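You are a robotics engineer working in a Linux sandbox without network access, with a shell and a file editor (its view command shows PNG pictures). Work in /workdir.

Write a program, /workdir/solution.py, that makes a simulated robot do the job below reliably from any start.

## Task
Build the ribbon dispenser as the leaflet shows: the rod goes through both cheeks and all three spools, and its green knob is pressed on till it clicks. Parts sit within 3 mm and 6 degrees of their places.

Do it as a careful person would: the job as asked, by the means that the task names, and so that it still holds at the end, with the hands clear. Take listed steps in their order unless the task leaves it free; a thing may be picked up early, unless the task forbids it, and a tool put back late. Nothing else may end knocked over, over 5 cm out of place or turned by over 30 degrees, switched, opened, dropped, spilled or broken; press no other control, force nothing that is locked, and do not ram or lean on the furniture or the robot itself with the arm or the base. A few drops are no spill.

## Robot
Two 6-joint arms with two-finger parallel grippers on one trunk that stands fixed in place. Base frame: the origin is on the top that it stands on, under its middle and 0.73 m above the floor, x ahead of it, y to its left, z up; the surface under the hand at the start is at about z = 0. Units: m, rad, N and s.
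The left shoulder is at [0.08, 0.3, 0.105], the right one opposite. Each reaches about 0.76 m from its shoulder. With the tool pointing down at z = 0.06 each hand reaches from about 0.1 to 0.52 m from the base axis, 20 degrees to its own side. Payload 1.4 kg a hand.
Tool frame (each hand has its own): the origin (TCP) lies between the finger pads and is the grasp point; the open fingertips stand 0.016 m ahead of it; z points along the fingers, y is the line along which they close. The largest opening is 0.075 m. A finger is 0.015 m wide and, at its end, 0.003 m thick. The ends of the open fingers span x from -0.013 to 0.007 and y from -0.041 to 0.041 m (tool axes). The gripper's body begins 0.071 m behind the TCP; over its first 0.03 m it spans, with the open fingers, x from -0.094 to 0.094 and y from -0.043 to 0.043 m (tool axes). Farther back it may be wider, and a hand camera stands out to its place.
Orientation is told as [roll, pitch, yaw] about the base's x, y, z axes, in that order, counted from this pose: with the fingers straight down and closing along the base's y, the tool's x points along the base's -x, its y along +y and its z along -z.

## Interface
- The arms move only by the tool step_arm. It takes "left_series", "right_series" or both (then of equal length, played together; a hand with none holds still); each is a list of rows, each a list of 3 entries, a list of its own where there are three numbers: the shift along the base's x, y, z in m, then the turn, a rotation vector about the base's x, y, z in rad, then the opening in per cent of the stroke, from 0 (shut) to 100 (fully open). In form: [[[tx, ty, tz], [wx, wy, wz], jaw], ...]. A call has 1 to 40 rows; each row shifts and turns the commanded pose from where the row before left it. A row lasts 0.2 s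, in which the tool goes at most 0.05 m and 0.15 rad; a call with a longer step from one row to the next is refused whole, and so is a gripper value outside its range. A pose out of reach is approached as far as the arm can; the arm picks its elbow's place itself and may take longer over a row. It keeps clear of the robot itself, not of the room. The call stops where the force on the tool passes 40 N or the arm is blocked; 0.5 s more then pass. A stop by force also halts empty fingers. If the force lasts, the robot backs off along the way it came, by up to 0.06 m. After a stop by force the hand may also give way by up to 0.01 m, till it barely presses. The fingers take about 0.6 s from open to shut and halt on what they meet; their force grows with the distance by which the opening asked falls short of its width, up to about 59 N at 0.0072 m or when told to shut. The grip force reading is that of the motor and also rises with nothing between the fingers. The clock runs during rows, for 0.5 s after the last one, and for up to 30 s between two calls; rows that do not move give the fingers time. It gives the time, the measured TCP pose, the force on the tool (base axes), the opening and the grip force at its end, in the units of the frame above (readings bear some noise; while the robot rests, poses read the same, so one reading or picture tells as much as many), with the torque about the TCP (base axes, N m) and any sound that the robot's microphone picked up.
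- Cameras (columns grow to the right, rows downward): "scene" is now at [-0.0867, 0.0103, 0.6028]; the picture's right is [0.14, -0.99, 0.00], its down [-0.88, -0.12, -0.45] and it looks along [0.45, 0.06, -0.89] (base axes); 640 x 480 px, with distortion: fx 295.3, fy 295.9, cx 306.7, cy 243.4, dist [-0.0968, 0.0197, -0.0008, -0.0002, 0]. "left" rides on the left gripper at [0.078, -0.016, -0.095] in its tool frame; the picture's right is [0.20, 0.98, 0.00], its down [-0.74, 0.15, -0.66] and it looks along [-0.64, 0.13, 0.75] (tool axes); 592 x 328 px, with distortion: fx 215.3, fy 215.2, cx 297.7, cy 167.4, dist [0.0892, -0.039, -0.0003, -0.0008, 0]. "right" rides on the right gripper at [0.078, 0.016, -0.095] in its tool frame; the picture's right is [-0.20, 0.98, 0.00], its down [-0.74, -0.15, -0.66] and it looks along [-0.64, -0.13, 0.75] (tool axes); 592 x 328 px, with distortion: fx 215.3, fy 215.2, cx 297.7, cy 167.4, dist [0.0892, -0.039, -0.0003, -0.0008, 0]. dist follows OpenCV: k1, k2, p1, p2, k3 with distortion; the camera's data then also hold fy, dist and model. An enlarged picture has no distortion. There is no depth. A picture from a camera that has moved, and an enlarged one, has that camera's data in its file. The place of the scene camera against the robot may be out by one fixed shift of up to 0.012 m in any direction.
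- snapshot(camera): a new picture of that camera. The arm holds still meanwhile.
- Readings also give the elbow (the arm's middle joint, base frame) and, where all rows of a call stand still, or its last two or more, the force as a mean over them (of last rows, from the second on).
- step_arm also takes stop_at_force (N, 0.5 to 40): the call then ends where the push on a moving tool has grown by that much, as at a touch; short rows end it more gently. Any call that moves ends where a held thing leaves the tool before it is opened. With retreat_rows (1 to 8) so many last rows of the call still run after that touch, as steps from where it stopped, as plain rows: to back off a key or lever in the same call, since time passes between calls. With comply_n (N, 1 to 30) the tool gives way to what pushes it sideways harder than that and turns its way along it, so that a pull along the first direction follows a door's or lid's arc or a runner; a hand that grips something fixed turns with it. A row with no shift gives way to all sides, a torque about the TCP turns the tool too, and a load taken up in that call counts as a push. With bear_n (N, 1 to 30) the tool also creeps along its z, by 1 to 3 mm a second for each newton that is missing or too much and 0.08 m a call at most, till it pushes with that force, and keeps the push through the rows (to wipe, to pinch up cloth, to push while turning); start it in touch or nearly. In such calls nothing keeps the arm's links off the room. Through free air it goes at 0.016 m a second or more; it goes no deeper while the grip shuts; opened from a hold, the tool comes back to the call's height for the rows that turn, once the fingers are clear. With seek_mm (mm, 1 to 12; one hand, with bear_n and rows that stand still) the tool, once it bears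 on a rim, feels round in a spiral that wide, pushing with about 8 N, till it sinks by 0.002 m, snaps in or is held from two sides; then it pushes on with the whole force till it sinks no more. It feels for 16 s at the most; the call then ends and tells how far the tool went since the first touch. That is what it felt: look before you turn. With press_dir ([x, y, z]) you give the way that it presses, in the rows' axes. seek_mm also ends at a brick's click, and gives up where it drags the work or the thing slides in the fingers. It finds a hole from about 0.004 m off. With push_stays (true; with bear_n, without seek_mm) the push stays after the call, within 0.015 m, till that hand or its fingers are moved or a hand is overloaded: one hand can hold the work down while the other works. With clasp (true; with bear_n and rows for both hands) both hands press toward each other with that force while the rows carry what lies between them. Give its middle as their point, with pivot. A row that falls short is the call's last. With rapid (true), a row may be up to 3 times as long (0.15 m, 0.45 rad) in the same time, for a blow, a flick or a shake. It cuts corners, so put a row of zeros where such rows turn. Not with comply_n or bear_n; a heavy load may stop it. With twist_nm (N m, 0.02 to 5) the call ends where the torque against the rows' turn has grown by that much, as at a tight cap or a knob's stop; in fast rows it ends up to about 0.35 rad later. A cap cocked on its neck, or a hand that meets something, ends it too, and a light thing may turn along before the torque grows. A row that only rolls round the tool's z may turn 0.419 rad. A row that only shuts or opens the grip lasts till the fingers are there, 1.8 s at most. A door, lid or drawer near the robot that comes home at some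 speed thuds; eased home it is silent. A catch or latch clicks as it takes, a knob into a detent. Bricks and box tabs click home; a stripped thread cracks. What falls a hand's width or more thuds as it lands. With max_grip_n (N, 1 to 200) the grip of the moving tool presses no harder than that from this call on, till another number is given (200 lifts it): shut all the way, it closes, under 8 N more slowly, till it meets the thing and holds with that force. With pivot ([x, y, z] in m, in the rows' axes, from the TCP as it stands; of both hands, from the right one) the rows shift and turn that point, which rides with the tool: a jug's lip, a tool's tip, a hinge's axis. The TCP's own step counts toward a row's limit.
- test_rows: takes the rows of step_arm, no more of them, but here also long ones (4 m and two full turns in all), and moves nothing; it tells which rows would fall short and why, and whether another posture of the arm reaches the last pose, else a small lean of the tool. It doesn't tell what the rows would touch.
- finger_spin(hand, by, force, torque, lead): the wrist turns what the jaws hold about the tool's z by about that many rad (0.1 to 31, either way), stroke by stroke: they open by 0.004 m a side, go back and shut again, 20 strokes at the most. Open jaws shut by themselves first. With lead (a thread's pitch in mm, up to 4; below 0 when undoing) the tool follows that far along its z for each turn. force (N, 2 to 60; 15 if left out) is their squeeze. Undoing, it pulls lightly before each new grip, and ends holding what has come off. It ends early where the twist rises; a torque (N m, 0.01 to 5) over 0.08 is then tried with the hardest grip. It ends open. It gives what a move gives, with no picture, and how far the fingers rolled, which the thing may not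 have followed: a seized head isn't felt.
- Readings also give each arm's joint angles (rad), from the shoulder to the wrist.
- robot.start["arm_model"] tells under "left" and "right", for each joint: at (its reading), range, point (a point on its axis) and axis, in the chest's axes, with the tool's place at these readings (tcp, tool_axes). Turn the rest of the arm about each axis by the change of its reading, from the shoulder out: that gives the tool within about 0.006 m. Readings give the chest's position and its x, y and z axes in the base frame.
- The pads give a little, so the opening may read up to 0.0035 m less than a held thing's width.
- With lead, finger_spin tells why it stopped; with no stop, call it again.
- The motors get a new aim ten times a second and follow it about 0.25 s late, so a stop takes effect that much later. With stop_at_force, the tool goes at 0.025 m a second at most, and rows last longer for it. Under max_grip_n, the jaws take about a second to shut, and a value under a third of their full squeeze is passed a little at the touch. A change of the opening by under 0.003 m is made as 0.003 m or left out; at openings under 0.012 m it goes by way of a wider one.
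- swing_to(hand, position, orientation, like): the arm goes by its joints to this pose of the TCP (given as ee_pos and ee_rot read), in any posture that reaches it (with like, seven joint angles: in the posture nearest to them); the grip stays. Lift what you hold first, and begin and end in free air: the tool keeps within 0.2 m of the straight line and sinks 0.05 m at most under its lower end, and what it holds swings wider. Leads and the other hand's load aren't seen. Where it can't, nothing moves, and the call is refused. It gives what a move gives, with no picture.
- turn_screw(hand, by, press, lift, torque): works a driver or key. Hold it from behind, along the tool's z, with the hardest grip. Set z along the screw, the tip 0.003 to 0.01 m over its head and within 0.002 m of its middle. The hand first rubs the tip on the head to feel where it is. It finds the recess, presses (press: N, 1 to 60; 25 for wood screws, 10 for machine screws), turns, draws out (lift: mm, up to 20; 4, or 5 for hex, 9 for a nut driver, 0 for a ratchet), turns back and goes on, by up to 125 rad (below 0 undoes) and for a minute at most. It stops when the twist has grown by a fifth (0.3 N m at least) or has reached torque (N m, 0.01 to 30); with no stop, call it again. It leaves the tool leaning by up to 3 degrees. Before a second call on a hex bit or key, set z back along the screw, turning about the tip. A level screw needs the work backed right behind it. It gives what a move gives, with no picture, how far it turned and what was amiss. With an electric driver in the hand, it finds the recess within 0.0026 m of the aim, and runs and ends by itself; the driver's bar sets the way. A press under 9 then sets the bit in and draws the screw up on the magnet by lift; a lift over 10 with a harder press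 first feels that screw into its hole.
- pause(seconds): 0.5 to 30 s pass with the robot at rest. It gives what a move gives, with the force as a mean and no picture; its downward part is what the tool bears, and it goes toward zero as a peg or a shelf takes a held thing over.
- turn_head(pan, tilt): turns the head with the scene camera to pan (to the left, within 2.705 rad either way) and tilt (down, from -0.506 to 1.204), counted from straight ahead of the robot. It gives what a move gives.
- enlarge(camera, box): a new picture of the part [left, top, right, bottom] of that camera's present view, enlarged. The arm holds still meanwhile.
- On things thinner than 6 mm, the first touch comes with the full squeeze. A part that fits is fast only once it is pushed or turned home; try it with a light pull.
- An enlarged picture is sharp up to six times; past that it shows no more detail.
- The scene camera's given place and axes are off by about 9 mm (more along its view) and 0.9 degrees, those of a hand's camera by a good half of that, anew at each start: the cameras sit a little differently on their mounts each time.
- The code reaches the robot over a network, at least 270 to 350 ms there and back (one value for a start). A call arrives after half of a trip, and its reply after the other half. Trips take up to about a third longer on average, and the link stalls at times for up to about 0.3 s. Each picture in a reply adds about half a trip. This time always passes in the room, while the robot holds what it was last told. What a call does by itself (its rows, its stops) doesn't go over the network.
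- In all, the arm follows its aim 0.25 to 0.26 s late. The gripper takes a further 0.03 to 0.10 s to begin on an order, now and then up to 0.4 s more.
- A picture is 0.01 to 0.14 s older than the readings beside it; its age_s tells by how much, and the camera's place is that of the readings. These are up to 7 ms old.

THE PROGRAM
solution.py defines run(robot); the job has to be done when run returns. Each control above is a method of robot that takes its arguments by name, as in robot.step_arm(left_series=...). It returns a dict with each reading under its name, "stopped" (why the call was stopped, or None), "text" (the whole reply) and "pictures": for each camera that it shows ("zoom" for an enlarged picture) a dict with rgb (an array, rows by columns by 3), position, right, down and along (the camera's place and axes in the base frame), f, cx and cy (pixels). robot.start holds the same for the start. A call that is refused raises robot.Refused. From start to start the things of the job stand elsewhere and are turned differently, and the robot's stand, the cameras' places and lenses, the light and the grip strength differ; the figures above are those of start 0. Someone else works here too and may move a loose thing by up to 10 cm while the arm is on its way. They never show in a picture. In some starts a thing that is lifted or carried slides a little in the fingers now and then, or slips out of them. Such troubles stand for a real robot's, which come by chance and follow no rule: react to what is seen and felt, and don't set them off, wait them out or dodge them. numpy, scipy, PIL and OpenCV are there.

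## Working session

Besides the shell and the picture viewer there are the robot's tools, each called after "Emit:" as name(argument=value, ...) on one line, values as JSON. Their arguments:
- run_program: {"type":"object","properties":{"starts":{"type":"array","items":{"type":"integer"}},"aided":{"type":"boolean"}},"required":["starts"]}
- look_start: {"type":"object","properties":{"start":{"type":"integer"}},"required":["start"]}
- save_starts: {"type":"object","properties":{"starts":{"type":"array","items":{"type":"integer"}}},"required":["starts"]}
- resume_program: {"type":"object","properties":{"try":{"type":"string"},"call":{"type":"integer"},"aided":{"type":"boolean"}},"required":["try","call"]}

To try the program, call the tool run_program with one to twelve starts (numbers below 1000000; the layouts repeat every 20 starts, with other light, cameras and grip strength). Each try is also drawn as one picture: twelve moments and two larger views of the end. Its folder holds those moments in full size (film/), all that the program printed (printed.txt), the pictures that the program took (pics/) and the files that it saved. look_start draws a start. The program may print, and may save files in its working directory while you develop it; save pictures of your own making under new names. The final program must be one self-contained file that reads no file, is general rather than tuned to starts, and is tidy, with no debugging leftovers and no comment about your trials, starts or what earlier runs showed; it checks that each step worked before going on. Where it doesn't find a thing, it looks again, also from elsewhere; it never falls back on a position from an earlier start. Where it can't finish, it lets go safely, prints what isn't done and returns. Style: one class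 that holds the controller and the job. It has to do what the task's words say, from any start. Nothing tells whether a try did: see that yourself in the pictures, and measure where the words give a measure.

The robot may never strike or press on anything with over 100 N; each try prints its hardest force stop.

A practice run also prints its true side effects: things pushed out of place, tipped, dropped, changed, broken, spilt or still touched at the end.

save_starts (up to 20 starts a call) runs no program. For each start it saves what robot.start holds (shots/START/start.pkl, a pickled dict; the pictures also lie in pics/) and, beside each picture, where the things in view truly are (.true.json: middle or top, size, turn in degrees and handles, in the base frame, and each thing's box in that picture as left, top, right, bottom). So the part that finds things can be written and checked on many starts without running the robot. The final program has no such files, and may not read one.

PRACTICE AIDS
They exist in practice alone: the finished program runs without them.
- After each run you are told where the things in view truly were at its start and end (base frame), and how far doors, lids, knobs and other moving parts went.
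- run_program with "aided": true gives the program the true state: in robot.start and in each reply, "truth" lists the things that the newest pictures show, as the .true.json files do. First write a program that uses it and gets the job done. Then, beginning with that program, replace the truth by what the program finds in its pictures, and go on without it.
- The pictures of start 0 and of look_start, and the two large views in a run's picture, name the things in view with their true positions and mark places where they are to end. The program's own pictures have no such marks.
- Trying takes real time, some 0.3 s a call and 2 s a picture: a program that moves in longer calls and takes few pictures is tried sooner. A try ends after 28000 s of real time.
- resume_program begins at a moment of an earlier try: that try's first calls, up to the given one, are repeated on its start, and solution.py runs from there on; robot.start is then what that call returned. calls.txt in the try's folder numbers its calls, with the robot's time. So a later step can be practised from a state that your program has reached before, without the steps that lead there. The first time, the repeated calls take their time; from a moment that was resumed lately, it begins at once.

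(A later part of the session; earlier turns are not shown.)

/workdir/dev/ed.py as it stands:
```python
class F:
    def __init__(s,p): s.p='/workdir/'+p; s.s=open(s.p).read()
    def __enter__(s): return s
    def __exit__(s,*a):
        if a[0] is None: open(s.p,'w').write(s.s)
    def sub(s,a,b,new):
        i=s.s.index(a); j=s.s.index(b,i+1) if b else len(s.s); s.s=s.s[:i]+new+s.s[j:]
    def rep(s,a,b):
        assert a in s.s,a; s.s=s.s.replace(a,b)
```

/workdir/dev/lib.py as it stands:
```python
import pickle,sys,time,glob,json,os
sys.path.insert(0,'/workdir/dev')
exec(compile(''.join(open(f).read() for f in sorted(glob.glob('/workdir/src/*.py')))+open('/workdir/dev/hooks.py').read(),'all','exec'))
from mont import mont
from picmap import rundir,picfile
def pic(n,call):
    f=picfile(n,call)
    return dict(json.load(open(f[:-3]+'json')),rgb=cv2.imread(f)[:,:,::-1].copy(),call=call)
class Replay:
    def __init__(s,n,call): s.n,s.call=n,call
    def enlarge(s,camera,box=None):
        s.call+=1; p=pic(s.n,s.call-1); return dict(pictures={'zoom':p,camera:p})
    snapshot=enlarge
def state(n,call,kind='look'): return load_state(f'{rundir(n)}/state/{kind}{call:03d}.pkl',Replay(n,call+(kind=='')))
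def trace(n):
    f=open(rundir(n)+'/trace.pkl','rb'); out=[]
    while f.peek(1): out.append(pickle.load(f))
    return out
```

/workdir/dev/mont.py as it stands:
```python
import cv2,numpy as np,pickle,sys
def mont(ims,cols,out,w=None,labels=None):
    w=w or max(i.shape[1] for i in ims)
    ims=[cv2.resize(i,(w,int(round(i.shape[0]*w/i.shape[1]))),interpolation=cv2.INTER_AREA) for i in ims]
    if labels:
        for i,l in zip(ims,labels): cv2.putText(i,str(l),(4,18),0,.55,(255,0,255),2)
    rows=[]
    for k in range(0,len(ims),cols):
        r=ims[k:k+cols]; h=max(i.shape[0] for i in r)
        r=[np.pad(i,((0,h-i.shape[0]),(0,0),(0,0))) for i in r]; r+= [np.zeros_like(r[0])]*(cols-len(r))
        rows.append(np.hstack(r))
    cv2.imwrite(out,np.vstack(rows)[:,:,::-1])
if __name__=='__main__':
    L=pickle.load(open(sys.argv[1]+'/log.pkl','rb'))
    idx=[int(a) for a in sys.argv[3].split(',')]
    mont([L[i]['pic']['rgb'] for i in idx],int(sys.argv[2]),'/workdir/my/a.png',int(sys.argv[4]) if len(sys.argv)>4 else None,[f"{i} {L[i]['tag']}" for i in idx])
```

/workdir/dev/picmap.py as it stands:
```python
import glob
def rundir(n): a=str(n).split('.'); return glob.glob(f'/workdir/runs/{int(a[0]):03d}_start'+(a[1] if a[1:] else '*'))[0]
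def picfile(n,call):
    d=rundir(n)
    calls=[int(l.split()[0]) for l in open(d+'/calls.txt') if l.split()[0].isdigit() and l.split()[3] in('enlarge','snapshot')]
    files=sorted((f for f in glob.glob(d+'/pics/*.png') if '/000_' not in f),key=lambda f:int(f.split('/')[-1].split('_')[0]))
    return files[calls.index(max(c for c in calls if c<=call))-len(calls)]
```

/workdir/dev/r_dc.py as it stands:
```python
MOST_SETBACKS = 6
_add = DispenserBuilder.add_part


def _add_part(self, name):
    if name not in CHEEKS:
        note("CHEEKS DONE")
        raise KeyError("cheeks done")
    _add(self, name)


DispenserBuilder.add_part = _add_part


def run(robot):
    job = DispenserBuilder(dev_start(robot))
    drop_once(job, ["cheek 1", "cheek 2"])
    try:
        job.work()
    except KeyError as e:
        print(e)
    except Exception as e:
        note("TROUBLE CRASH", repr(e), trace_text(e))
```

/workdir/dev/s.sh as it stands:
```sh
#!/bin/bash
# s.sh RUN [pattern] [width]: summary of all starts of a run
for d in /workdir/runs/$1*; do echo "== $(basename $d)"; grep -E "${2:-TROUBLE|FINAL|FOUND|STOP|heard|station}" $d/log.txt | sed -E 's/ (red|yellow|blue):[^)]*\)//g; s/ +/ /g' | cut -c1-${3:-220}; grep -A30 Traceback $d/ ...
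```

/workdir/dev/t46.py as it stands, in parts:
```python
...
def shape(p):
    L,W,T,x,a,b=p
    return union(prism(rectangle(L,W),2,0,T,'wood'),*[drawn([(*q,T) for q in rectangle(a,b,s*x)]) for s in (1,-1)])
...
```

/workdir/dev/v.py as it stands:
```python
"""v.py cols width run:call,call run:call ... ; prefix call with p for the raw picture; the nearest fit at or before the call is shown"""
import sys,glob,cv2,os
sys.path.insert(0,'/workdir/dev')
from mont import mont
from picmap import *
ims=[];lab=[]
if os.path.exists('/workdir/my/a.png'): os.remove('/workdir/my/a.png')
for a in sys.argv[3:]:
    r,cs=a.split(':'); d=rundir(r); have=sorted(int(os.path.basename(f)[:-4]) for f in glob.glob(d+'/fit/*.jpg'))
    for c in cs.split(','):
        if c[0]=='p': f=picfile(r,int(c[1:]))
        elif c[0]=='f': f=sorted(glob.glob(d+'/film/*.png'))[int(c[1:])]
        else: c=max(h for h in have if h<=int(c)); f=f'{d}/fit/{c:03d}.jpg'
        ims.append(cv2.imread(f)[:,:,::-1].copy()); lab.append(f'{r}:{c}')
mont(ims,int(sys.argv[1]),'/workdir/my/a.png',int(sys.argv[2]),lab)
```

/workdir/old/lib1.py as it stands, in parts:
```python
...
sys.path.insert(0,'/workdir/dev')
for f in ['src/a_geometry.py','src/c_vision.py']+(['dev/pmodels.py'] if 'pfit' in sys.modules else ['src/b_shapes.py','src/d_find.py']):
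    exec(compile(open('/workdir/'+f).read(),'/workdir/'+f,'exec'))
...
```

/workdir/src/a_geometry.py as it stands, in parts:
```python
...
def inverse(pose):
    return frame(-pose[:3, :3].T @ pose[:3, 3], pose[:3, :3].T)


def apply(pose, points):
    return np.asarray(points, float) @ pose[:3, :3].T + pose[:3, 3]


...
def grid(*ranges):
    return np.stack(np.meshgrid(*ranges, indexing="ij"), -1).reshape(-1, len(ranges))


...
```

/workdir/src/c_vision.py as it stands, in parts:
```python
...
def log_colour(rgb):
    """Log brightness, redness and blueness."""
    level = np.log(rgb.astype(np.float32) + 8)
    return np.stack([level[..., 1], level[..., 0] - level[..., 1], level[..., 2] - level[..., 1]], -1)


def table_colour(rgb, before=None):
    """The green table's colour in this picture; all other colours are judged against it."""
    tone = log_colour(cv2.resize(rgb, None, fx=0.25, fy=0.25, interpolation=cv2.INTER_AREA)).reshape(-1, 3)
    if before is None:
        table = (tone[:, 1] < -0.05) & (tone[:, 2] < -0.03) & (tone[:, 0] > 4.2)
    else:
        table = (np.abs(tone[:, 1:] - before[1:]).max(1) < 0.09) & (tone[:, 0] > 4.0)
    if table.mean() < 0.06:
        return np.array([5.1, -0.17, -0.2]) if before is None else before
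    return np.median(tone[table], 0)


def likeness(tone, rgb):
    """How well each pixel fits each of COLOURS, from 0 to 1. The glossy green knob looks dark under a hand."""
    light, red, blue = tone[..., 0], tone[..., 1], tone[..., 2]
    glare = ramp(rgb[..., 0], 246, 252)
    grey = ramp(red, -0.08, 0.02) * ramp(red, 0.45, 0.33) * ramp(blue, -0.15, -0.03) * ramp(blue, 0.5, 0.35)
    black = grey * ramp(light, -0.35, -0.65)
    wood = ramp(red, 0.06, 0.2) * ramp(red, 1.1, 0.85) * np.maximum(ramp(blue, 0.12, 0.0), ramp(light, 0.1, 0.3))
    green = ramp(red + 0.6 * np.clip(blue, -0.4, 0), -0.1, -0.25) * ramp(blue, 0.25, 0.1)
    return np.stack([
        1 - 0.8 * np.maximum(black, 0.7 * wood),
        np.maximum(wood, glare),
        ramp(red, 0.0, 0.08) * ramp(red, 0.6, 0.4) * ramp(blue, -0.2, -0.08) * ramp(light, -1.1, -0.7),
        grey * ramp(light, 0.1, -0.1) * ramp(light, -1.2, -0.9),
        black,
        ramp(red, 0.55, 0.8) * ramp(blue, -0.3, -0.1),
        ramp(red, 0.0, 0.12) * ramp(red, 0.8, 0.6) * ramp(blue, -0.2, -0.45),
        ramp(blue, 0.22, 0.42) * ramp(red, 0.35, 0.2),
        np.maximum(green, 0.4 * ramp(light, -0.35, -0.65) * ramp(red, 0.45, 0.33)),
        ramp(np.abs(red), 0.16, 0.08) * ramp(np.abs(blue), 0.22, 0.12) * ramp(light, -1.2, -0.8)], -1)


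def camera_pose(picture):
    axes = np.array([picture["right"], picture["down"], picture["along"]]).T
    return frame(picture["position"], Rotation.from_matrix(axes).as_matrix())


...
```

View /workdir/my/a.png

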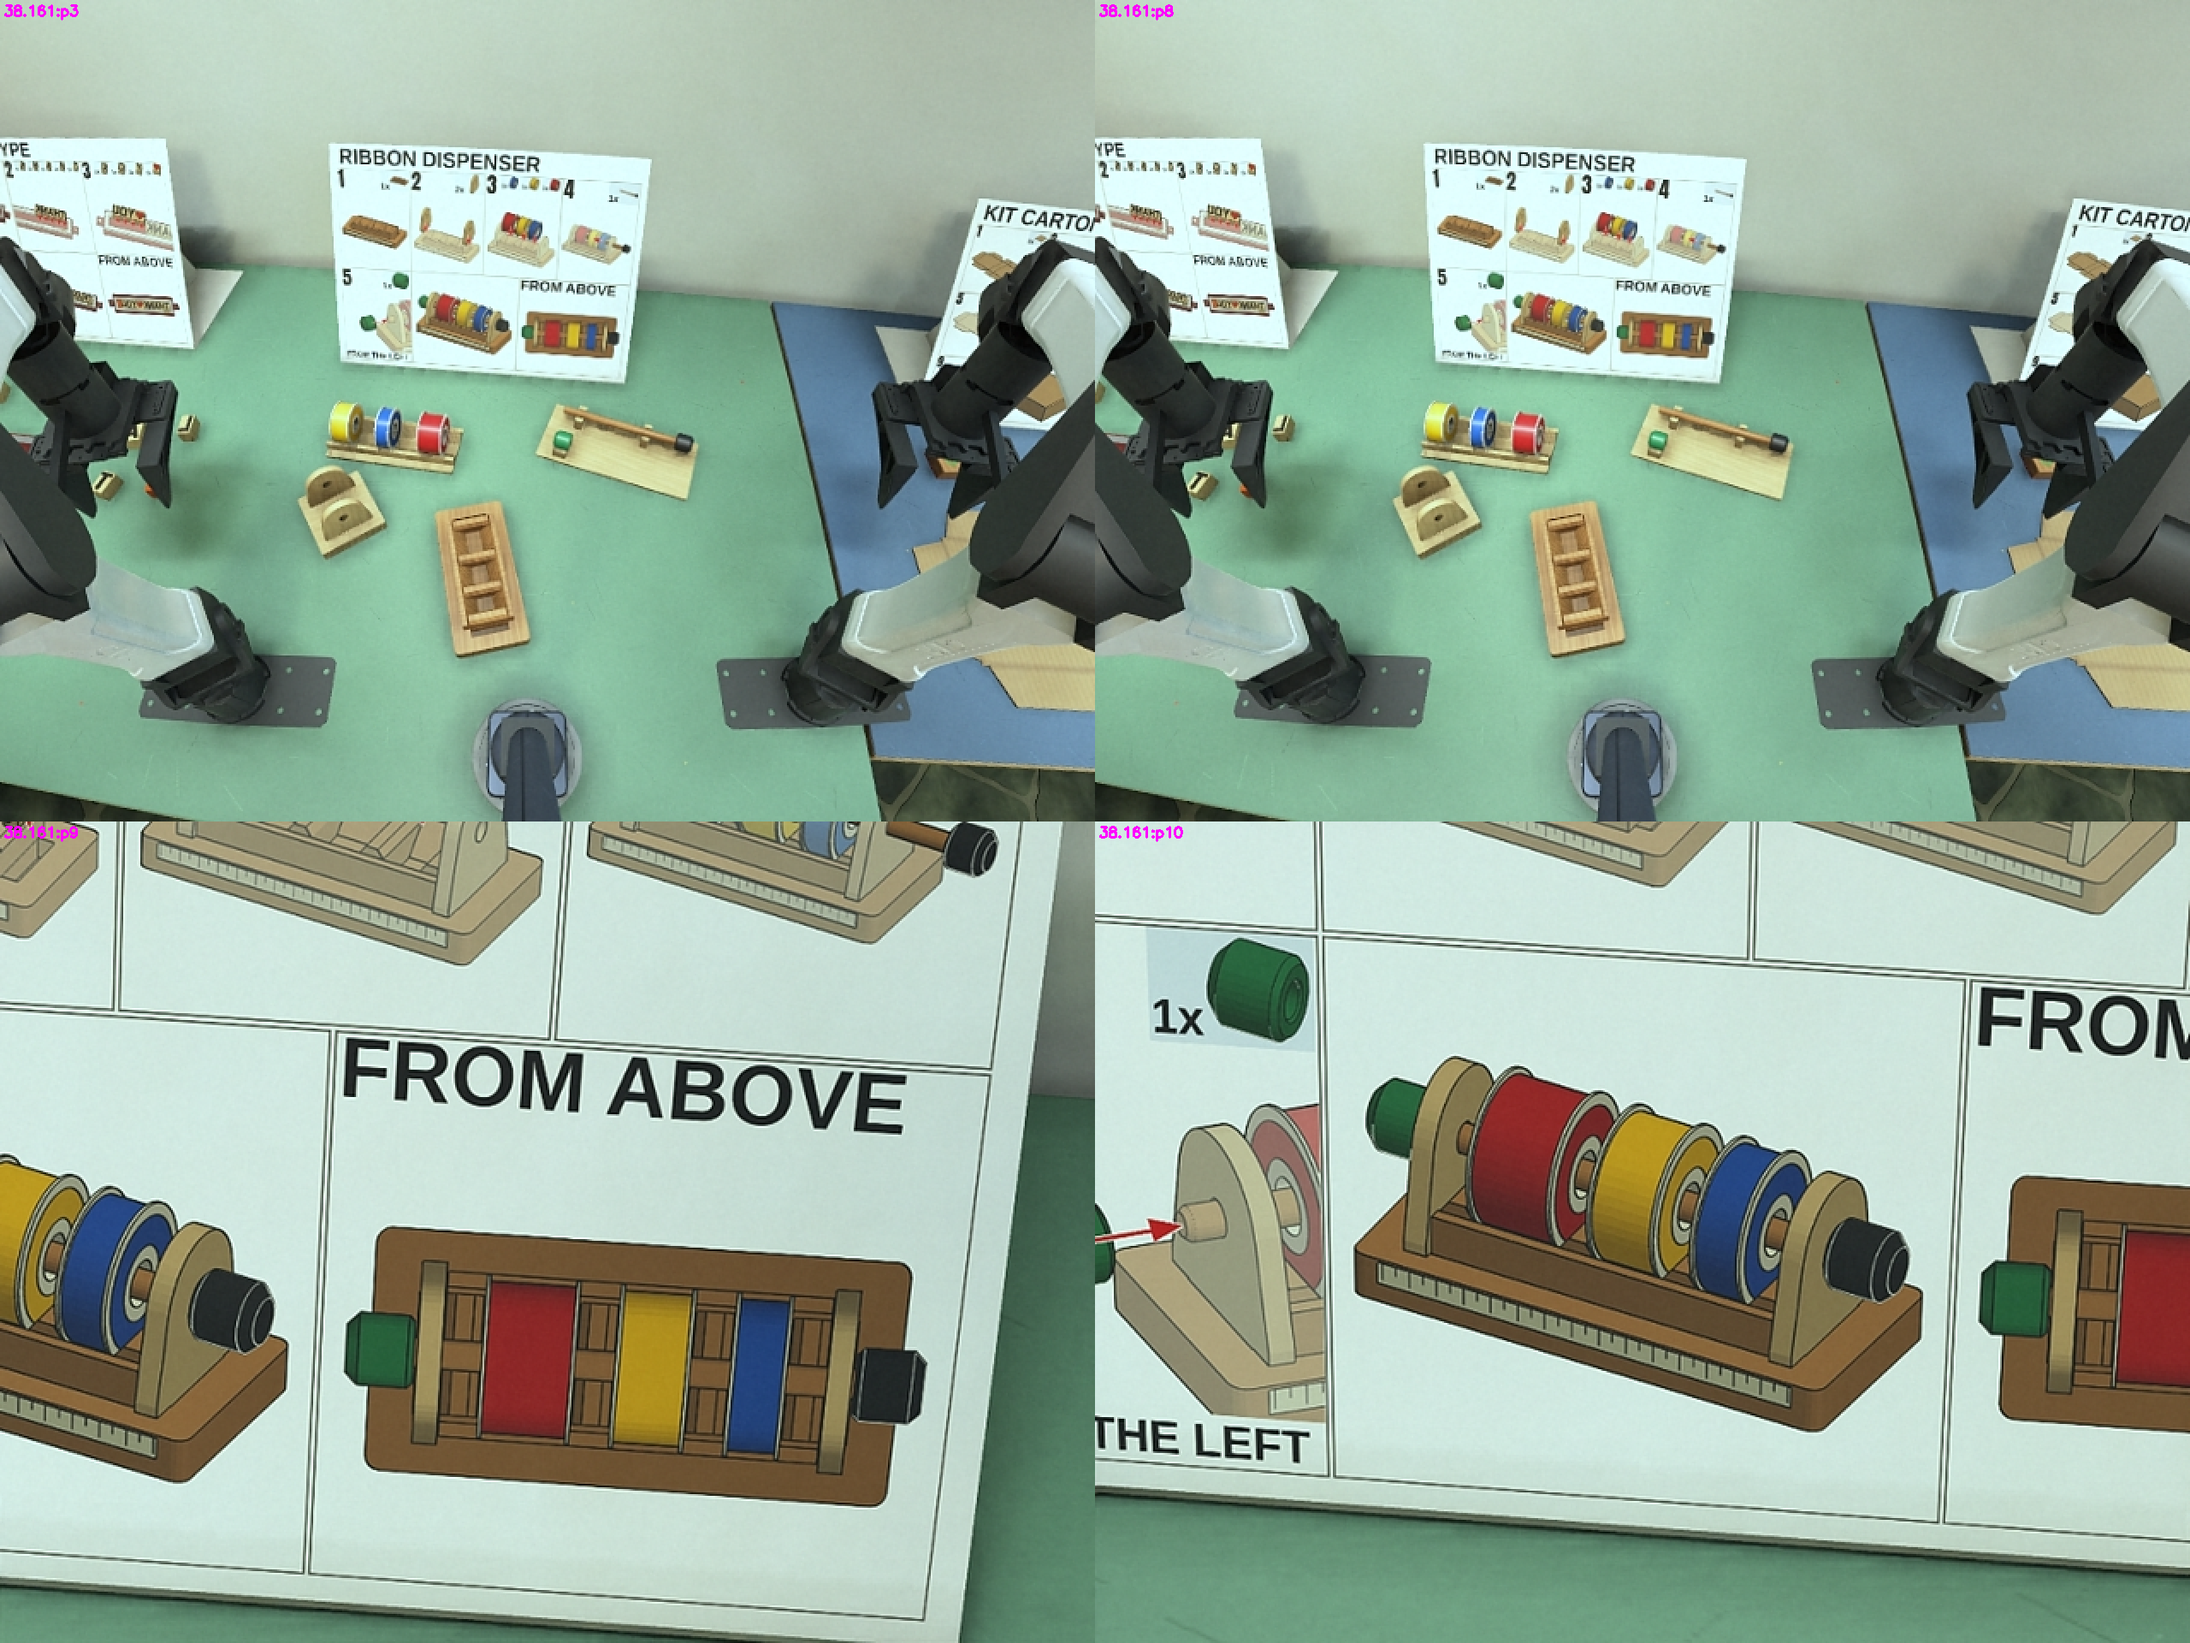

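```bash
cd /workdir && export OMP_NUM_THREADS=1 && cat > dev/t60.py <<'E'
from lib import *
def load(f): return dict(json.load(open(f[:-3]+'json')),rgb=cv2.imread(f)[:,:,::-1].copy())
def new(p):
    local=apply(inverse(camera_pose(p)),grid(np.arange(0,.48,.004),np.arange(-.3,.4,.004),[0]))
    px=np.rint(local[:,:2]/np.maximum(local[:,2:],1e-3)*p['f']+[p['cx'],p['cy']]).astype(int)
    px=px[((px>=0)&(px<p['rgb'].shape[1::-1])).all(1)]
    t=log_colour(p['rgb'][px[:,1],px[:,0]]); t=t[t[:,0]>4.2]
    return np.median(t,0),len(t)
seen=set(); R=[]
for d in sorted(glob.glob('runs/0*'))+sorted(glob.glob('shots/*')):
    n=d.split('start')[-1].split('/')[-1]
    for f in ['000_left','000_right','003_scene']:
        if (n,f) in seen or not os.path.exists(f'{d}/pics/{f}.png'): continue
        seen.add((n,f)); p=load(f'{d}/pics/{f}.png'); a=table_colour(p['rgb']); b,k=new(p); c=table_colour(p['rgb'],b)
        R.append(np.r_[a,b,k])
        if np.abs(a-b)[1:].max()>0.025: print(n,f,a,b,c,k)
R=np.array(R); print(len(R),R.min(0),R.max(0))
E
python3 dev/t60.py; cut -c1-200 my/t53.txt | tail -n +36
```

```text
32 000_left [ 5.26 -0.23 -0.22] [ 5.21 -0.21 -0.22] [ 5.26 -0.24 -0.22] 2928
8 000_right [ 5.08 -0.21 -0.19] [ 5.25  0.   -0.21] [ 5.25  0.   -0.21] 2197
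22 000_left [ 5.12 -0.2  -0.21] [ 5.06 -0.17 -0.21] [ 5.12 -0.2  -0.21] 2942
26 000_right [ 4.98 -0.2  -0.19] [ 5.1  -0.17 -0.2 ] [ 4.98 -0.2  -0.19] 2223
42 000_left [ 5.02 -0.17 -0.28] [ 4.99 -0.12 -0.27] [ 5.03 -0.17 -0.28] 2933
43 000_left [ 5.18 -0.24 -0.13] [ 5.16 -0.2  -0.12] [ 5.2  -0.24 -0.13] 3133
43 000_right [ 4.98 -0.26 -0.13] [ 5.01 -0.08 -0.14] [ 5.01 -0.08 -0.14] 2190
46 000_right [ 4.97 -0.19 -0.18] [ 5.04 -0.16 -0.2 ] [ 4.98 -0.19 -0.18] 2237
47 000_right [ 5.3  -0.16 -0.28] [ 5.33 -0.13 -0.28] [ 5.3  -0.16 -0.28] 3851
48 000_right [ 5.09 -0.18 -0.29] [ 5.18  0.04 -0.3 ] [ 5.18  0.04 -0.3 ] 2197
50 000_right [ 5.19 -0.18 -0.29] [ 4.95  0.1  -0.36] [ 5.28  0.14 -0.37] 2200
55 000_right [ 5.   -0.18 -0.22] [ 5.11  0.02 -0.23] [ 5.11  0.02 -0.23] 2189
56 000_right [ 5.03 -0.16 -0.24] [ 5.06 -0.14 -0.28] [ 5.03 -0.16 -0.24] 2257
58 000_right [ 5.1  -0.23 -0.2 ] [ 5.15 -0.02 -0.2 ] [ 4.7   0.05 -0.14] 3774
59 000_right [ 4.97 -0.2  -0.19] [ 5.07  0.05 -0.24] [ 5.07  0.05 -0.24] 2306
63 000_right [ 4.93 -0.17 -0.22] [ 4.99 -0.02 -0.24] [ 4.99 -0.02 -0.24] 2188
67 000_right [ 5.09 -0.2  -0.2 ] [ 5.15 -0.08 -0.22] [ 5.15 -0.08 -0.22] 3907
68 000_right [ 4.97 -0.11 -0.28] [ 5.15  0.09 -0.29] [ 5.15  0.09 -0.29] 2167
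69 000_right [ 5.28 -0.12 -0.29] [ 5.3  -0.09 -0.28] [ 5.28 -0.11 -0.29] 2250
70 000_right [ 4.84 -0.28 -0.11] [ 5.12  0.08 -0.18] [ 5.25  0.09 -0.2 ] 2115
75 000_right [ 5.   -0.22 -0.18] [ 5.16 -0.01 -0.17] [ 4.93  0.05 -0.13] 2158
76 000_right [ 5.06 -0.16 -0.24] [ 5.14 -0.11 -0.3 ] [ 5.06 -0.16 -0.24] 2273
78 000_right [ 4.91 -0.15 -0.24] [ 5.17  0.03 -0.24] [ 5.17  0.03 -0.24] 3734
79 000_right [ 4.89 -0.22 -0.19] [ 4.93  0.03 -0.23] [ 4.93  0.03 -0.23] 2310
82 000_left [ 5.18 -0.24 -0.24] [ 5.11 -0.21 -0.23] [ 5.19 -0.24 -0.24] 2946
88 000_right [ 5.23 -0.19 -0.22] [ 5.25  0.   -0.24] [ 5.14  0.07 -0.22] 2197
95 000_right [ 5.   -0.22 -0.22] [ 5.12 -0.02 -0.18] [ 4.57  0.04 -0.13] 2190
103 000_right [ 5.01 -0.17 -0.23] [ 5.08 -0.01 -0.24] [ 5.08 -0.01 -0.24] 2212
106 000_right [ 5.15 -0.24 -0.21] [ 5.24 -0.21 -0.22] [ 5.15 -0.24 -0.21] 2225
107 000_right [ 5.06 -0.18 -0.26] [ 5.16 -0.15 -0.26] [ 5.06 -0.18 -0.26] 4033
110 000_right [ 4.97 -0.2  -0.23] [ 5.04  0.12 -0.32] [ 5.2   0.15 -0.34] 2176
115 000_right [ 4.99 -0.2  -0.17] [ 5.12 -0.   -0.17] [ 5.12 -0.   -0.17] 2206
119 000_right [ 5.08 -0.18 -0.28] [ 5.18  0.02 -0.29] [ 5.36  0.08 -0.29] 2355
123 000_right [ 5.06 -0.25 -0.21] [ 5.2  -0.13 -0.2 ] [ 5.2  -0.13 -0.2 ] 2215
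126 000_right [ 5.14 -0.14 -0.25] [ 5.19 -0.12 -0.27] [ 5.14 -0.14 -0.25] 2245
129 000_right [ 5.18 -0.23 -0.23] [ 5.33 -0.2  -0.25] [ 5.19 -0.23 -0.23] 2195
130 000_right [ 4.96 -0.22 -0.16] [ 5.07 -0.09 -0.23] [ 5.07 -0.09 -0.23] 2153
142 000_left [ 4.98 -0.23 -0.24] [ 4.93 -0.2  -0.23] [ 4.99 -0.23 -0.24] 2930
148 000_right [ 5.18 -0.16 -0.27] [ 5.33  0.   -0.28] [ 5.33  0.   -0.28] 2177
161 003_scene [ 5.27 -0.15 -0.13] [ 5.25 -0.33 -0.18] [ 5.25 -0.33 -0.18] 20376
162 000_left [ 5.05 -0.22 -0.21] [ 5.   -0.2  -0.21] [ 5.06 -0.22 -0.21] 2932
163 000_left [ 5.05 -0.2  -0.21] [ 5.06 -0.17 -0.21] [ 5.06 -0.2  -0.21] 3135
163 000_right [ 5.14 -0.18 -0.29] [ 5.17 -0.02 -0.28] [ 5.17 -0.02 -0.28] 2228
166 000_right [ 5.01 -0.2  -0.23] [ 5.04 -0.18 -0.28] [ 5.01 -0.2  -0.24] 2255
167 000_right [ 5.03 -0.26 -0.15] [ 5.11 -0.18 -0.14] [ 5.04 -0.25 -0.15] 3970
168 000_right [ 5.05 -0.22 -0.18] [ 5.18  0.01 -0.19] [ 5.18  0.01 -0.19] 2161
169 000_right [ 5.1  -0.18 -0.23] [ 5.12 -0.17 -0.28] [ 5.1  -0.18 -0.23] 2208
170 000_right [ 5.05 -0.25 -0.19] [ 5.3  -0.   -0.22] [ 5.41  0.05 -0.22] 2137
10 000_right [ 4.85 -0.2  -0.22] [ 4.87  0.13 -0.31] [ 5.04  0.15 -0.32] 2164
15 000_right [ 5.15 -0.14 -0.26] [ 5.21  0.   -0.26] [ 5.21  0.   -0.26] 2209
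16 000_right [ 5.   -0.19 -0.16] [ 5.12 -0.16 -0.21] [ 5.   -0.19 -0.16] 2241
18 000_right [ 5.18 -0.16 -0.27] [ 5.2   0.02 -0.26] [ 5.2   0.02 -0.26] 4078
19 000_right [ 4.81 -0.23 -0.24] [ 5.    0.02 -0.27] [ 5.    0.02 -0.27] 2268
3 000_left [ 4.93 -0.19 -0.21] [ 4.91 -0.16 -0.2 ] [ 4.94 -0.19 -0.21] 3114
3 000_right [ 5.01 -0.17 -0.22] [ 5.05 -0.07 -0.22] [ 5.08 -0.15 -0.21] 2226
7 000_right [ 4.99 -0.21 -0.21] [ 4.99 -0.18 -0.21] [ 4.99 -0.21 -0.21] 3734
9 000_right [ 4.96 -0.22 -0.15] [ 5.  -0.2 -0.2] [ 4.96 -0.22 -0.15] 2204
298 [   4.72   -0.29   -0.34    4.7    -0.33   -0.36 2115.  ] [    5.52    -0.07    -0.1      5.57     0.13    -0.1  20705.  ]
    59s
== 35.106 1 281 rod
```

```bash
cd /workdir && export OMP_NUM_THREADS=1 && ps aux | grep t53 | head -3; tail -n +37 my/t53.txt | cut -c1-150; PYTHONPATH=dev python3 - <<'E'
from ed import F
with F('src/c_vision.py') as f:
    f.sub('def table_colour(','def likeness(','''def table_colour(rgb, before=None):
    """The colour of the table, which is the greenest large area; all other colours are judged against it."""
    tone = log_colour(cv2.resize(rgb, None, fx=0.25, fy=0.25, interpolation=cv2.INTER_AREA)).reshape(-1, 3)
    lit = tone[tone[:, 0] > 4.0]
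    if before is None:
        before = np.median(lit[np.argsort(lit[:, 1:].max(1))[:len(lit) // 5]], 0)
    table = lit[np.abs(lit[:, 1:] - before[1:]).max(1) < 0.09]
    return np.median(table, 0) if len(table) > 0.06 * len(tone) else before


''')
E
grep -n -A12 'def table_colour' src/c_vision.py | tail -5
cat > dev/t60.py <<'E'
from lib import *
def old(rgb):
    tone = log_colour(cv2.resize(rgb, None, fx=0.25, fy=0.25, interpolation=cv2.INTER_AREA)).reshape(-1, 3)
    return np.median(tone[(tone[:, 1] < -0.05) & (tone[:, 2] < -0.03) & (tone[:, 0] > 4.2)], 0)
seen=set()
for d in sorted(glob.glob('runs/0*'))+sorted(glob.glob('shots/*')):
    n=d.split('start')[-1].split('/')[-1]
    for f in ['000_left','000_right','003_scene']:
        if (n,f) in seen or not os.path.exists(f'{d}/pics/{f}.png'): continue
        seen.add((n,f)); p=cv2.imread(f'{d}/pics/{f}.png')[:,:,::-1].copy(); a=table_colour(p); b=old(p)
        if np.abs(a-b)[1:].max()>0.02 or abs(a-b)[0]>.08: print(n,f,a,b)
print(len(seen))
E
python3 dev/t60.py
```

```text
agent    10430  0.0  0.0   7696  3028 ?        S    04:46   0:00 timeout 500 python3 dev/t53.py 35.101:0 35.107:0 35.106:1 35.100:2
agent    10885  0.0  0.0   4320  2640 ?        S    04:49   0:00 grep t53
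== 35.106 1 281 rod
26-
27-
28-def likeness(tone, rgb):
29-    """How well each pixel fits each of COLOURS, from 0 to 1. The glossy green knob looks dark under a hand."""
30-    light, red, blue = tone[..., 0], tone[..., 1], tone[..., 2]
161 003_scene [ 5.25 -0.33 -0.18] [ 5.27 -0.15 -0.13]
298
```

```bash
cd /workdir && python3 dev/build.py dev/r_dc.py
```

```text
2186 lines
```

Emit:
run_program(starts=[161,165,169], aided=true)

```text
start 161: the program ran to its end; ended at 809 s after 311 calls; force stops 0; side effects: none; picture: runs/039_start161/film.png
truly, at the start (base frame, m): dispenser base middle [0.187, 0.053, 0.018], turned -168.0 degrees; red ribbon spool middle [0.363, 0.119, 0.036], turned 82.0 degrees; yellow ribbon spool middle [0.38, 0.234, 0.036], turned 82.0 degrees; blue ribbon spool middle [0.372, 0.179, 0.036], turned 82.0 degrees; dispenser cheek middle [0.241, 0.211, 0.037], turned 33.0 degrees; dispenser cheek middle [0.284, 0.239, 0.037], turned 33.0 degrees; dispenser rod middle [0.385, -0.131, 0.023], turned -106.0 degrees; end knob middle [0.364, -0.046, 0.022], turned 77.0 degrees; spool rest middle [0.371, 0.175, 0.009], turned -98.0 degrees; slotted rack middle [0.263, 0.225, 0.008], turned -57.0 degrees; letter l type block middle [0.386, 0.463, 0.012], turned -84.0 degrees; rod rest middle [0.363, -0.12, 0.012], turned -110.0 degrees; lock wedge middle [0.296, 0.472, 0.011], turned -86.0 degrees; letter a type block middle [0.372, 0.535, 0.012], turned -80.0 degrees; letter t type block middle [0.293, 0.542, 0.012], turned -105.0 degrees; dispenser leaflet middle [0.593, 0.059, 0.133], turned -95.0 degrees
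truly, at the end (base frame, m): dispenser base middle [0.219, 0.018, 0.018], turned -90.0 degrees; red ribbon spool middle [0.363, 0.119, 0.036], turned -10.0 degrees; yellow ribbon spool middle [0.38, 0.234, 0.036], turned 167.0 degrees; blue ribbon spool middle [0.372, 0.178, 0.036], turned 17.0 degrees; dispenser cheek middle [0.222, -0.079, 0.017], turned 90.0 degrees; dispenser cheek middle [0.219, 0.084, 0.04], turned -90.0 degrees; dispenser rod middle [0.385, -0.131, 0.023], turned -106.0 degrees; end knob middle [0.364, -0.046, 0.022], turned 77.0 degrees; lock wedge middle [0.296, 0.472, 0.011], turned -86.0 degrees; letter t type block middle [0.293, 0.542, 0.012], turned -105.0 degrees; letter l type block middle [0.386, 0.463, 0.012], turned -84.0 degrees; slotted rack middle [0.262, 0.225, 0.008], turned -57.0 degrees; letter a type block middle [0.372, 0.535, 0.012], turned -80.0 degrees; spool rest middle [0.371, 0.175, 0.009], turned -98.0 degrees; letter u type block middle [0.432, 0.629, 0.012], turned -166.0 degrees; rod rest middle [0.363, -0.12, 0.012], turned -110.0 degrees
Setback: the cheek 1 has left the hand.
Setback: the left hand did not get to its place.
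Setback: the base is not where it was.
Setback: the left hand did not get to its place.
Setback: the cheek 2 has left the hand.
Setback: the cheek 2 has left the hand.
Not done: cheek 2, red, yellow, blue, rod, knob.

start 165: the program ran to its end; ended at 409 s after 188 calls; force stops 0; side effects: none; picture: runs/039_start165/film.png
truly, at the start (base frame, m): dispenser base middle [0.238, -0.103, 0.018], turned 35.0 degrees; red ribbon spool middle [0.425, 0.031, 0.036], turned 102.0 degrees; yellow ribbon spool middle [0.401, 0.145, 0.036], turned 102.0 degrees; blue ribbon spool middle [0.412, 0.09, 0.036], turned 102.0 degrees; dispenser cheek middle [0.158, 0.177, 0.037], turned -19.0 degrees; dispenser cheek middle [0.207, 0.161, 0.037], turned -19.0 degrees; dispenser rod middle [0.333, -0.335, 0.023], turned -76.0 degrees; end knob middle [0.271, -0.272, 0.022], turned 107.0 degrees; letter l type block middle [0.365, 0.283, 0.012], turned -77.0 degrees; letter a type block middle [0.343, 0.353, 0.012], turned -73.0 degrees; rod rest middle [0.308, -0.337, 0.012], turned -79.0 degrees; lock wedge middle [0.275, 0.281, 0.011], turned -79.0 degrees; letter t type block middle [0.264, 0.351, 0.012], turned -98.0 degrees; letter u type block middle [0.391, 0.454, 0.012], turned -159.0 degrees; spool rest middle [0.413, 0.086, 0.009], turned -78.0 degrees; letter h type block middle [0.395, 0.544, 0.012], turned -95.0 degrees
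truly, at the end (base frame, m): dispenser base middle [0.22, 0.008, 0.018], turned -90.0 degrees; red ribbon spool middle [0.425, 0.031, 0.036], turned 102.0 degrees; yellow ribbon spool middle [0.401, 0.145, 0.036], turned 102.0 degrees; blue ribbon spool middle [0.412, 0.09, 0.036], turned 102.0 degrees; dispenser cheek middle [0.22, 0.074, 0.04], turned 90.0 degrees; dispenser cheek middle [0.22, -0.058, 0.04], turned 90.0 degrees; dispenser rod middle [0.333, -0.335, 0.023], turned -76.0 degrees; end knob middle [0.271, -0.272, 0.022], turned 107.0 degrees; letter t type block middle [0.264, 0.351, 0.012], turned -98.0 degrees; rod rest middle [0.308, -0.337, 0.012], turned -79.0 degrees; lock wedge middle [0.275, 0.281, 0.011], turned -79.0 degrees; letter a type block middle [0.343, 0.353, 0.012], turned -73.0 degrees; letter u type block middle [0.391, 0.454, 0.012], turned -159.0 degrees; letter l type block middle [0.365, 0.283, 0.012], turned -77.0 degrees; letter h type block middle [0.395, 0.544, 0.012], turned -95.0 degrees; slotted rack middle [0.183, 0.169, 0.008], turned -109.0 degrees
Setback: the cheek 1 has left the hand.
Setback: the cheek 2 has left the hand.
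'cheeks done'

start 169: the program ran to its end; ended at 389 s after 198 calls; force stops 0; side effects: none; picture: runs/039_start169/film.png
truly, at the start (base frame, m): dispenser base middle [0.188, -0.015, 0.018], turned 134.0 degrees; red ribbon spool middle [0.399, 0.101, 0.036], turned 90.0 degrees; yellow ribbon spool middle [0.4, 0.217, 0.036], turned 90.0 degrees; blue ribbon spool middle [0.399, 0.161, 0.036], turned 90.0 degrees; dispenser cheek middle [0.19, 0.142, 0.037], turned 17.0 degrees; dispenser cheek middle [0.24, 0.157, 0.037], turned 17.0 degrees; dispenser rod middle [0.434, -0.122, 0.023], turned -69.0 degrees; end knob middle [0.366, -0.066, 0.022], turned 113.0 degrees; letter l type block middle [0.327, 0.357, 0.012], turned -73.0 degrees; spool rest middle [0.399, 0.157, 0.009], turned -90.0 degrees; letter a type block middle [0.301, 0.425, 0.012], turned -69.0 degrees; lock wedge middle [0.237, 0.349, 0.011], turned -75.0 degrees; rod rest middle [0.409, -0.126, 0.012], turned -73.0 degrees; slotted rack middle [0.215, 0.15, 0.008], turned -73.0 degrees; letter u type block middle [0.343, 0.528, 0.012], turned -155.0 degrees; dispenser leaflet middle [0.59, 0.067, 0.133], turned -82.0 degrees
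truly, at the end (base frame, m): dispenser base middle [0.234, -0.002, 0.018], turned -90.0 degrees; red ribbon spool middle [0.399, 0.101, 0.036], turned 90.0 degrees; yellow ribbon spool middle [0.4, 0.217, 0.036], turned 90.0 degrees; blue ribbon spool middle [0.399, 0.161, 0.036], turned 90.0 degrees; dispenser cheek middle [0.234, -0.068, 0.04], turned -91.0 degrees; dispenser cheek middle [0.235, 0.064, 0.04], turned -90.0 degrees; dispenser rod middle [0.434, -0.122, 0.023], turned -69.0 degrees; end knob middle [0.366, -0.066, 0.022], turned 113.0 degrees; letter t type block middle [0.221, 0.418, 0.012], turned -94.0 degrees; lock wedge middle [0.237, 0.349, 0.011], turned -75.0 degrees; letter a type block middle [0.301, 0.425, 0.012], turned -69.0 degrees; letter l type block middle [0.327, 0.357, 0.012], turned -73.0 degrees; letter u type block middle [0.343, 0.528, 0.012], turned -155.0 degrees; letter h type block middle [0.34, 0.619, 0.012], turned -91.0 degrees; slotted rack middle [0.215, 0.149, 0.008], turned -74.0 degrees; spool rest middle [0.399, 0.157, 0.009], turned -90.0 degrees
Setback: the cheek 1 has left the hand.
Setback: the cheek 2 has left the hand.
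'cheeks done'
```

```bash
cd /workdir; tail -n +37 my/t53.txt | cut -c1-150; dev/s.sh 039 'TROUBLE|FOUND|DROP|PASS|DONE|SEAT' 130
```

```text
== 35.106 1 281 rod
   lock spool rest [399, 399]
  fit s281 spool rest:98
   lock rod [129, 127, 117, 115, 114, 109]
   lock rod [0, 0, 0, 0, 0, 0]
   seats rod [0.5 0.1]
   loose rod [ 0.34 -0.34  0.33 -0.33  0.33 -0.33 -0.33  0.33]
  fit s285 rod:47(-11.6 4.6 1.6 t84) 0.3383866209207701
   loose rod [-0.19 -0.19 -0.19 -0.19  0.19  0.19  0.19  0.19]
  fit s286 rod:28(-38.3 -272.5 -16.9 t84) 0.1925827257593479
   loose rod [ 0.16  0.15  0.14  0.14 -0.13  0.12  0.12 -0.12]
  fit s287 rod:30(76.8 -42.2 -13.5 t84) 0.16133268770636855
   loose rod [-0.17  0.16 -0.15  0.15  0.14  0.14 -0.13  0.13]
  fit s288 rod:15(-132.2 -396.6 -16.1 t84) 0.1727973906450914
   loose rod [-0.26  0.26  0.26 -0.26 -0.26  0.26  0.26  0.25]
  fit s289 rod:67(-79.5 -331.1 -16.4 t84) 0.26090349461612844
   loose rod [ 0.23 -0.23 -0.21  0.21  0.21 -0.21 -0.21  0.21]
  fit s290 rod:19(27.2 -348.2 -16.2 t84) 0.2317959399929162
   loose rod [ 0.13 -0.13 -0.12  0.12  0.12 -0.12  0.11  0.11]
  fit s291 rod:11(-253.9 -374.5 -16.3 t84) 0.12909883063008826
FOUND rod scene 0.5 None [ 470.18 -255.56   22.45] [-0.1   0.    0.99] (-1.4 5.5 4.2 t84)
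    204s
== 35.100 2 454 rod
   lock spool rest [460, 459]
  fit s454 spool rest:95
   lock rod [36, 27, 25, 25, 17, 14]
   lock rod [144, 143]
   seats rod [0.1  0.68]
FOUND rod scene 0.68 base [ 170.56 -117.11   48.48] [-0.  0.  1.] (-1.8 -0.5 0.7 t89)
    2s
== 039_start161
[47 77] DROP cheek 1 7
[48 82] TROUBLE RuntimeError('the cheek 1 has left the hand') 
[70 95] FOUND cheek 1 scene 0.43 None [292.39 107.55 21.1 ] [-1. -0. -0.03] (-10.7 -3.7 17.3 y17.6)
[76 95] PASS left 1 [ 0.13 -0.75 -0.64]
[84 189] TROUBLE RuntimeError('the left hand did not get to its place') 
[106 201] FOUND cheek 1 scene 0.44 None [224.76 92.33 41.86] [-0.2 0.96 -0.21] (-62.1 -23.1 39.7 y21.6)
[117 287] TROUBLE RuntimeError('the base is not where it was') 
[139 303] FOUND cheek 1 scene 0.42 None [302.57 110.46 4.32] [-1. 0. -0.01] (-0.5 -0.8 0.4 y5.5)
[145 384] FOUND cheek 1 left 0.69 None [294.76 114.73 19.09] [-1. -0.06 -0.03] (-8.2 3.7 15.3 y-16.6)
[152 409] PASS left 1 [ 0.13 -0.75 -0.64]
[160 434] TROUBLE RuntimeError('the left hand did not get to its place') 
[183 448] FOUND cheek 1 scene 0.43 None [302.17 110.44 4.62] [-1. -0. -0.03] (-0.9 -0.8 0.9 y17.8)
[189 448] PASS left 0 [ 0.13 -0.75 -0.64]
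[230 635] SEAT cheek 1 (0.3 -0.7 0.3 | 0.2 0.5 0.2)
[250 674] DROP cheek 2 5
[251 679] TROUBLE RuntimeError('the cheek 2 has left the hand') 
[268 692] FOUND cheek 2 scene 0.84 None [188.08 288.88 5.97] [-1. 0.01 0.05] (-1.9 -0.2 1.6 y18.3)
[274 692] PASS left 2 [-0.26 -0.72 -0.64]
[303 795] TROUBLE RuntimeError('the cheek 2 has left the hand') 
== 039_start165
[47 79] DROP cheek 1 2
[48 83] TROUBLE RuntimeError('the cheek 1 has left the hand') 
[63 100] FOUND cheek 1 scene 0.79 rack [156.21 178.25 45.6 ] [0. 0. 1.] (-1.8 -0.7 0.1 y-0.1)
[92 164] SEAT cheek 1 (-0.2 -0.4 -0.6 | 0.3 0.7 0.1)
[112 203] DROP cheek 2 2
[113 208] TROUBLE RuntimeError('the cheek 2 has left the hand') 
[135 223] FOUND cheek 2 scene 0.51 None [228.33 149.03 16.78] [-0.94 -0.35 -0.02] (-4.5 -0.6 1.9 y8.4 t96)
[141 223] PASS left 2 [ 0.13 -0.75 -0.64]
[179 390] SEAT cheek 2 (-0.8 -0.5 -0.1 | 0.2 -1.2 -0.1)
[188 404] CHEEKS DONE
== 039_start169
[47 76] DROP cheek 1 4
[48 81] TROUBLE RuntimeError('the cheek 1 has left the hand') 
[64 94] FOUND cheek 1 scene 0.69 None [220.22 129.9 21.61] [-1. 0.01 0.06] (-2.6 -0.6 2.1 y-38.3)
[70 94] PASS left 4 [-0.26 -0.72 -0.64]
[108 203] SEAT cheek 1 (-0.5 0.0 0.9 | 0.5 -0.8 0.9)
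[128 239] DROP cheek 2 2
[129 243] TROUBLE RuntimeError('the cheek 2 has left the hand') 
[145 257] FOUND cheek 2 scene 0.77 None [154.83 151.19 15.51] [-0.93 -0.35 -0.15] (-2.2 -0.8 1.8 y6.8 t102)
[151 257] PASS left 2 [-0.26 -0.72 -0.64]
[189 373] SEAT cheek 2 (-0.1 0.1 -0.5 | 0.2 0.5 -0.0)
[198 384] CHEEKS DONE
```

```bash
cd /workdir && awk '/^\[(28[4-9]|29[0-9]|30[0-3]) /' runs/039_start161/log.txt | cut -c1-190; grep -E 'fit s(6[0-9]|70) ' runs/039_start161/log.txt | cut -c1-120;  python3 dev/v.py 3 560 39.161:f64,f139,f293,f294,f296,f297
```

```text
[284 742]   step 1  l [213.3 318.5  17.8] F[0.2 2.4 6.7] g61.7/0 
[284 742]    grasp cheek 2 (-1.4 -1.2 1.6 | -0.3 0.1 -0.3) -6.1642192281977195
[285 744]   step 1 {'max_grip_n': 40} l [216.2 317.6  17.4] F[0.6 0.  5.3] g39.0/32 
[286 746]   step 6  l [216.4 316.5  36.5] F[ 0.8 -0.2 -1.4] g39.0/32 
[287 751]   step 19  l [286.4   1.2 171.7] F[-1.2  0.1  0.2] g39.0/32 
[288 753]   step 6  l [287.7  -0.3 172.2] F[ 1.  0. -1.] g39.0/33 
[288 753]    sag (0.2 -0.6 0.4 | 0.1 0.0 -0.0) miss (0.2 0.6 0.2 | 0.2 -0.2 0.0)
[288 753] CHECKPOINT held out
[289 761]   step 36  r [190.8 -65.2 256.8] F[1.  0.5 0.1] g33.6/0 
[290 764]   step 11  r [209.3 -53.6 238.6] F[ 0.9  0.3 -0.4] g33.6/0 
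[290 764]    sag (-1.2 -0.3 -0.1 | 0.0 -0.1 0.1) miss (-2.0 -0.5 -0.2 | 0.1 -0.1 0.2)
[292 764]    lock cheek 2 [125, 124, 123, 123, 120, 119]
[292 764]    lock right hand [185, 116, 47]
[292 764]   fit l291,r292 c2:59,83(2.8 3.2 6.9 y0.1 t54) left hand:72,50 right hand:-,65
[292 764]    hand right (9.2 2.8 -2.6 | -4.2 -0.9 0.3) error (9.2 2.8 -2.6 | -4.2 -0.9 0.3) [1.532, -0.36, 2.0, 0.97, 2.278, -1.267] 8.0
[293 769]   step 8  r [215.6 -47.1 223.9] F[-1.1 -0.4 -1.4] g33.6/0 
[293 769]    sag (-1.3 -0.6 0.4 | -0.1 -0.1 0.1) miss (-0.1 -0.6 0.8 | -0.2 -0.1 0.1)
[295 769]    lock cheek 2 [140, 140, 139, 137, 137, 137]
[295 769]    lock right hand [194, 188]
[295 769]   fit l294,r295 c2:69,70(2.1 2.3 6.1 y-2.4 t54) left hand:70,40 right hand:-,65
[295 769]    hand right (-1.5 -0.3 -0.4 | -0.3 1.2 0.7) error (7.9 2.1 -3.3 | -4.5 0.2 0.9) [1.52, -0.4, 2.136, 0.768, 2.299, -1.307] 3.4
[296 775]   step 13  r [240.4 -33.7 203.9] F[-0.9  0.9 -0.4] g33.6/0 
[297 777]   step 1 {'max_grip_n': 40} r [240.2 -33.4 204. ] F[-0.3  0.   0.7] g7.6/45 
[298 778]   step 1  l [287.5  -0.4 172. ] F[0.2 0.4 0.5] g39.0/32 
[299 780]   step 1  l [287.5  -0.3 172. ] F[-1.2 -0.1  0.3] g46.9/0 
[300 781]   step 4  l [299.1  30.4 202.1] F[-1.6 -0.4 -0.9] g46.9/0 
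[301 783]   step 5  r [206.9 -50.5 228. ] F[ 1.6  0.8 -0.8] g7.6/44 
[302 787]   step 14  l [214.6 403.  130.1] F[ 1.8 -0.6 -0.4] g46.9/0 
[303 795]   step 36  r [209.2 -43.4 105.8] F[1.5 1.6 2. ] g0.0/43 STOP stopped in row 36 (right hand): the held thing left the tool; the commanded pose is now the measured one
[303 795] TROUBLE RuntimeError('the cheek 2 has left the hand') 
[303 795] CHECKPOINT trouble
[60 95]   fit s60 spool rest:87(-0.5 -0.4 0.0 y-0.1) red:74(-0.7 -0.1 -0.1) yellow:71(-1.4 -0.1 0.0) blue:83(-1.2 0.4 -0
[64 95]   fit s64 c1:35(-10.7 -3.7 17.3 y17.6) 0.43275176189405506
[65 95]   fit s65 c1:17(-17.5 -28.5 54.1 y-1.5) 0.0844811279915667
[66 95]   fit s66 c1:19(-70.7 18.6 31.5 y10.0) 0.2588410390782524
[67 95]   fit s67 c1:24(-56.1 -24.0 41.5 y20.8) 0.22280654662988103
[68 95]   fit s68 c1:37(-1.3 -0.8 1.3 y9.7) 0.4262450556687025
[69 95]   fit s69 c1:40(-0.5 -0.9 0.4 y5.0) 0.4010930342083727
[70 95]   fit s70 c1:30(-5.5 5.9 3.1 y10.0) 0.24483832735591046Traceback (most recent call last):
  File "/workdir/dev/v.py", line 12, in <module>
    elif c[0]=='f': f=sorted(glob.glob(d+'/film/*.png'))[int(c[1:])]
                      ~~~~~~~~~~~~~~~~~~~~~~~~~~~~~~~~~~^^^^^^^^^^^^
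IndexError: list index out of range
```

View /workdir/my/a.png

```text
The path /workdir/my/a.png does not exist. Please provide a valid path.
```

```bash
cd /workdir && python3 dev/v.py 3 560 39.161:p64,64,69,294,295,p302
```

```text
(no output)
```

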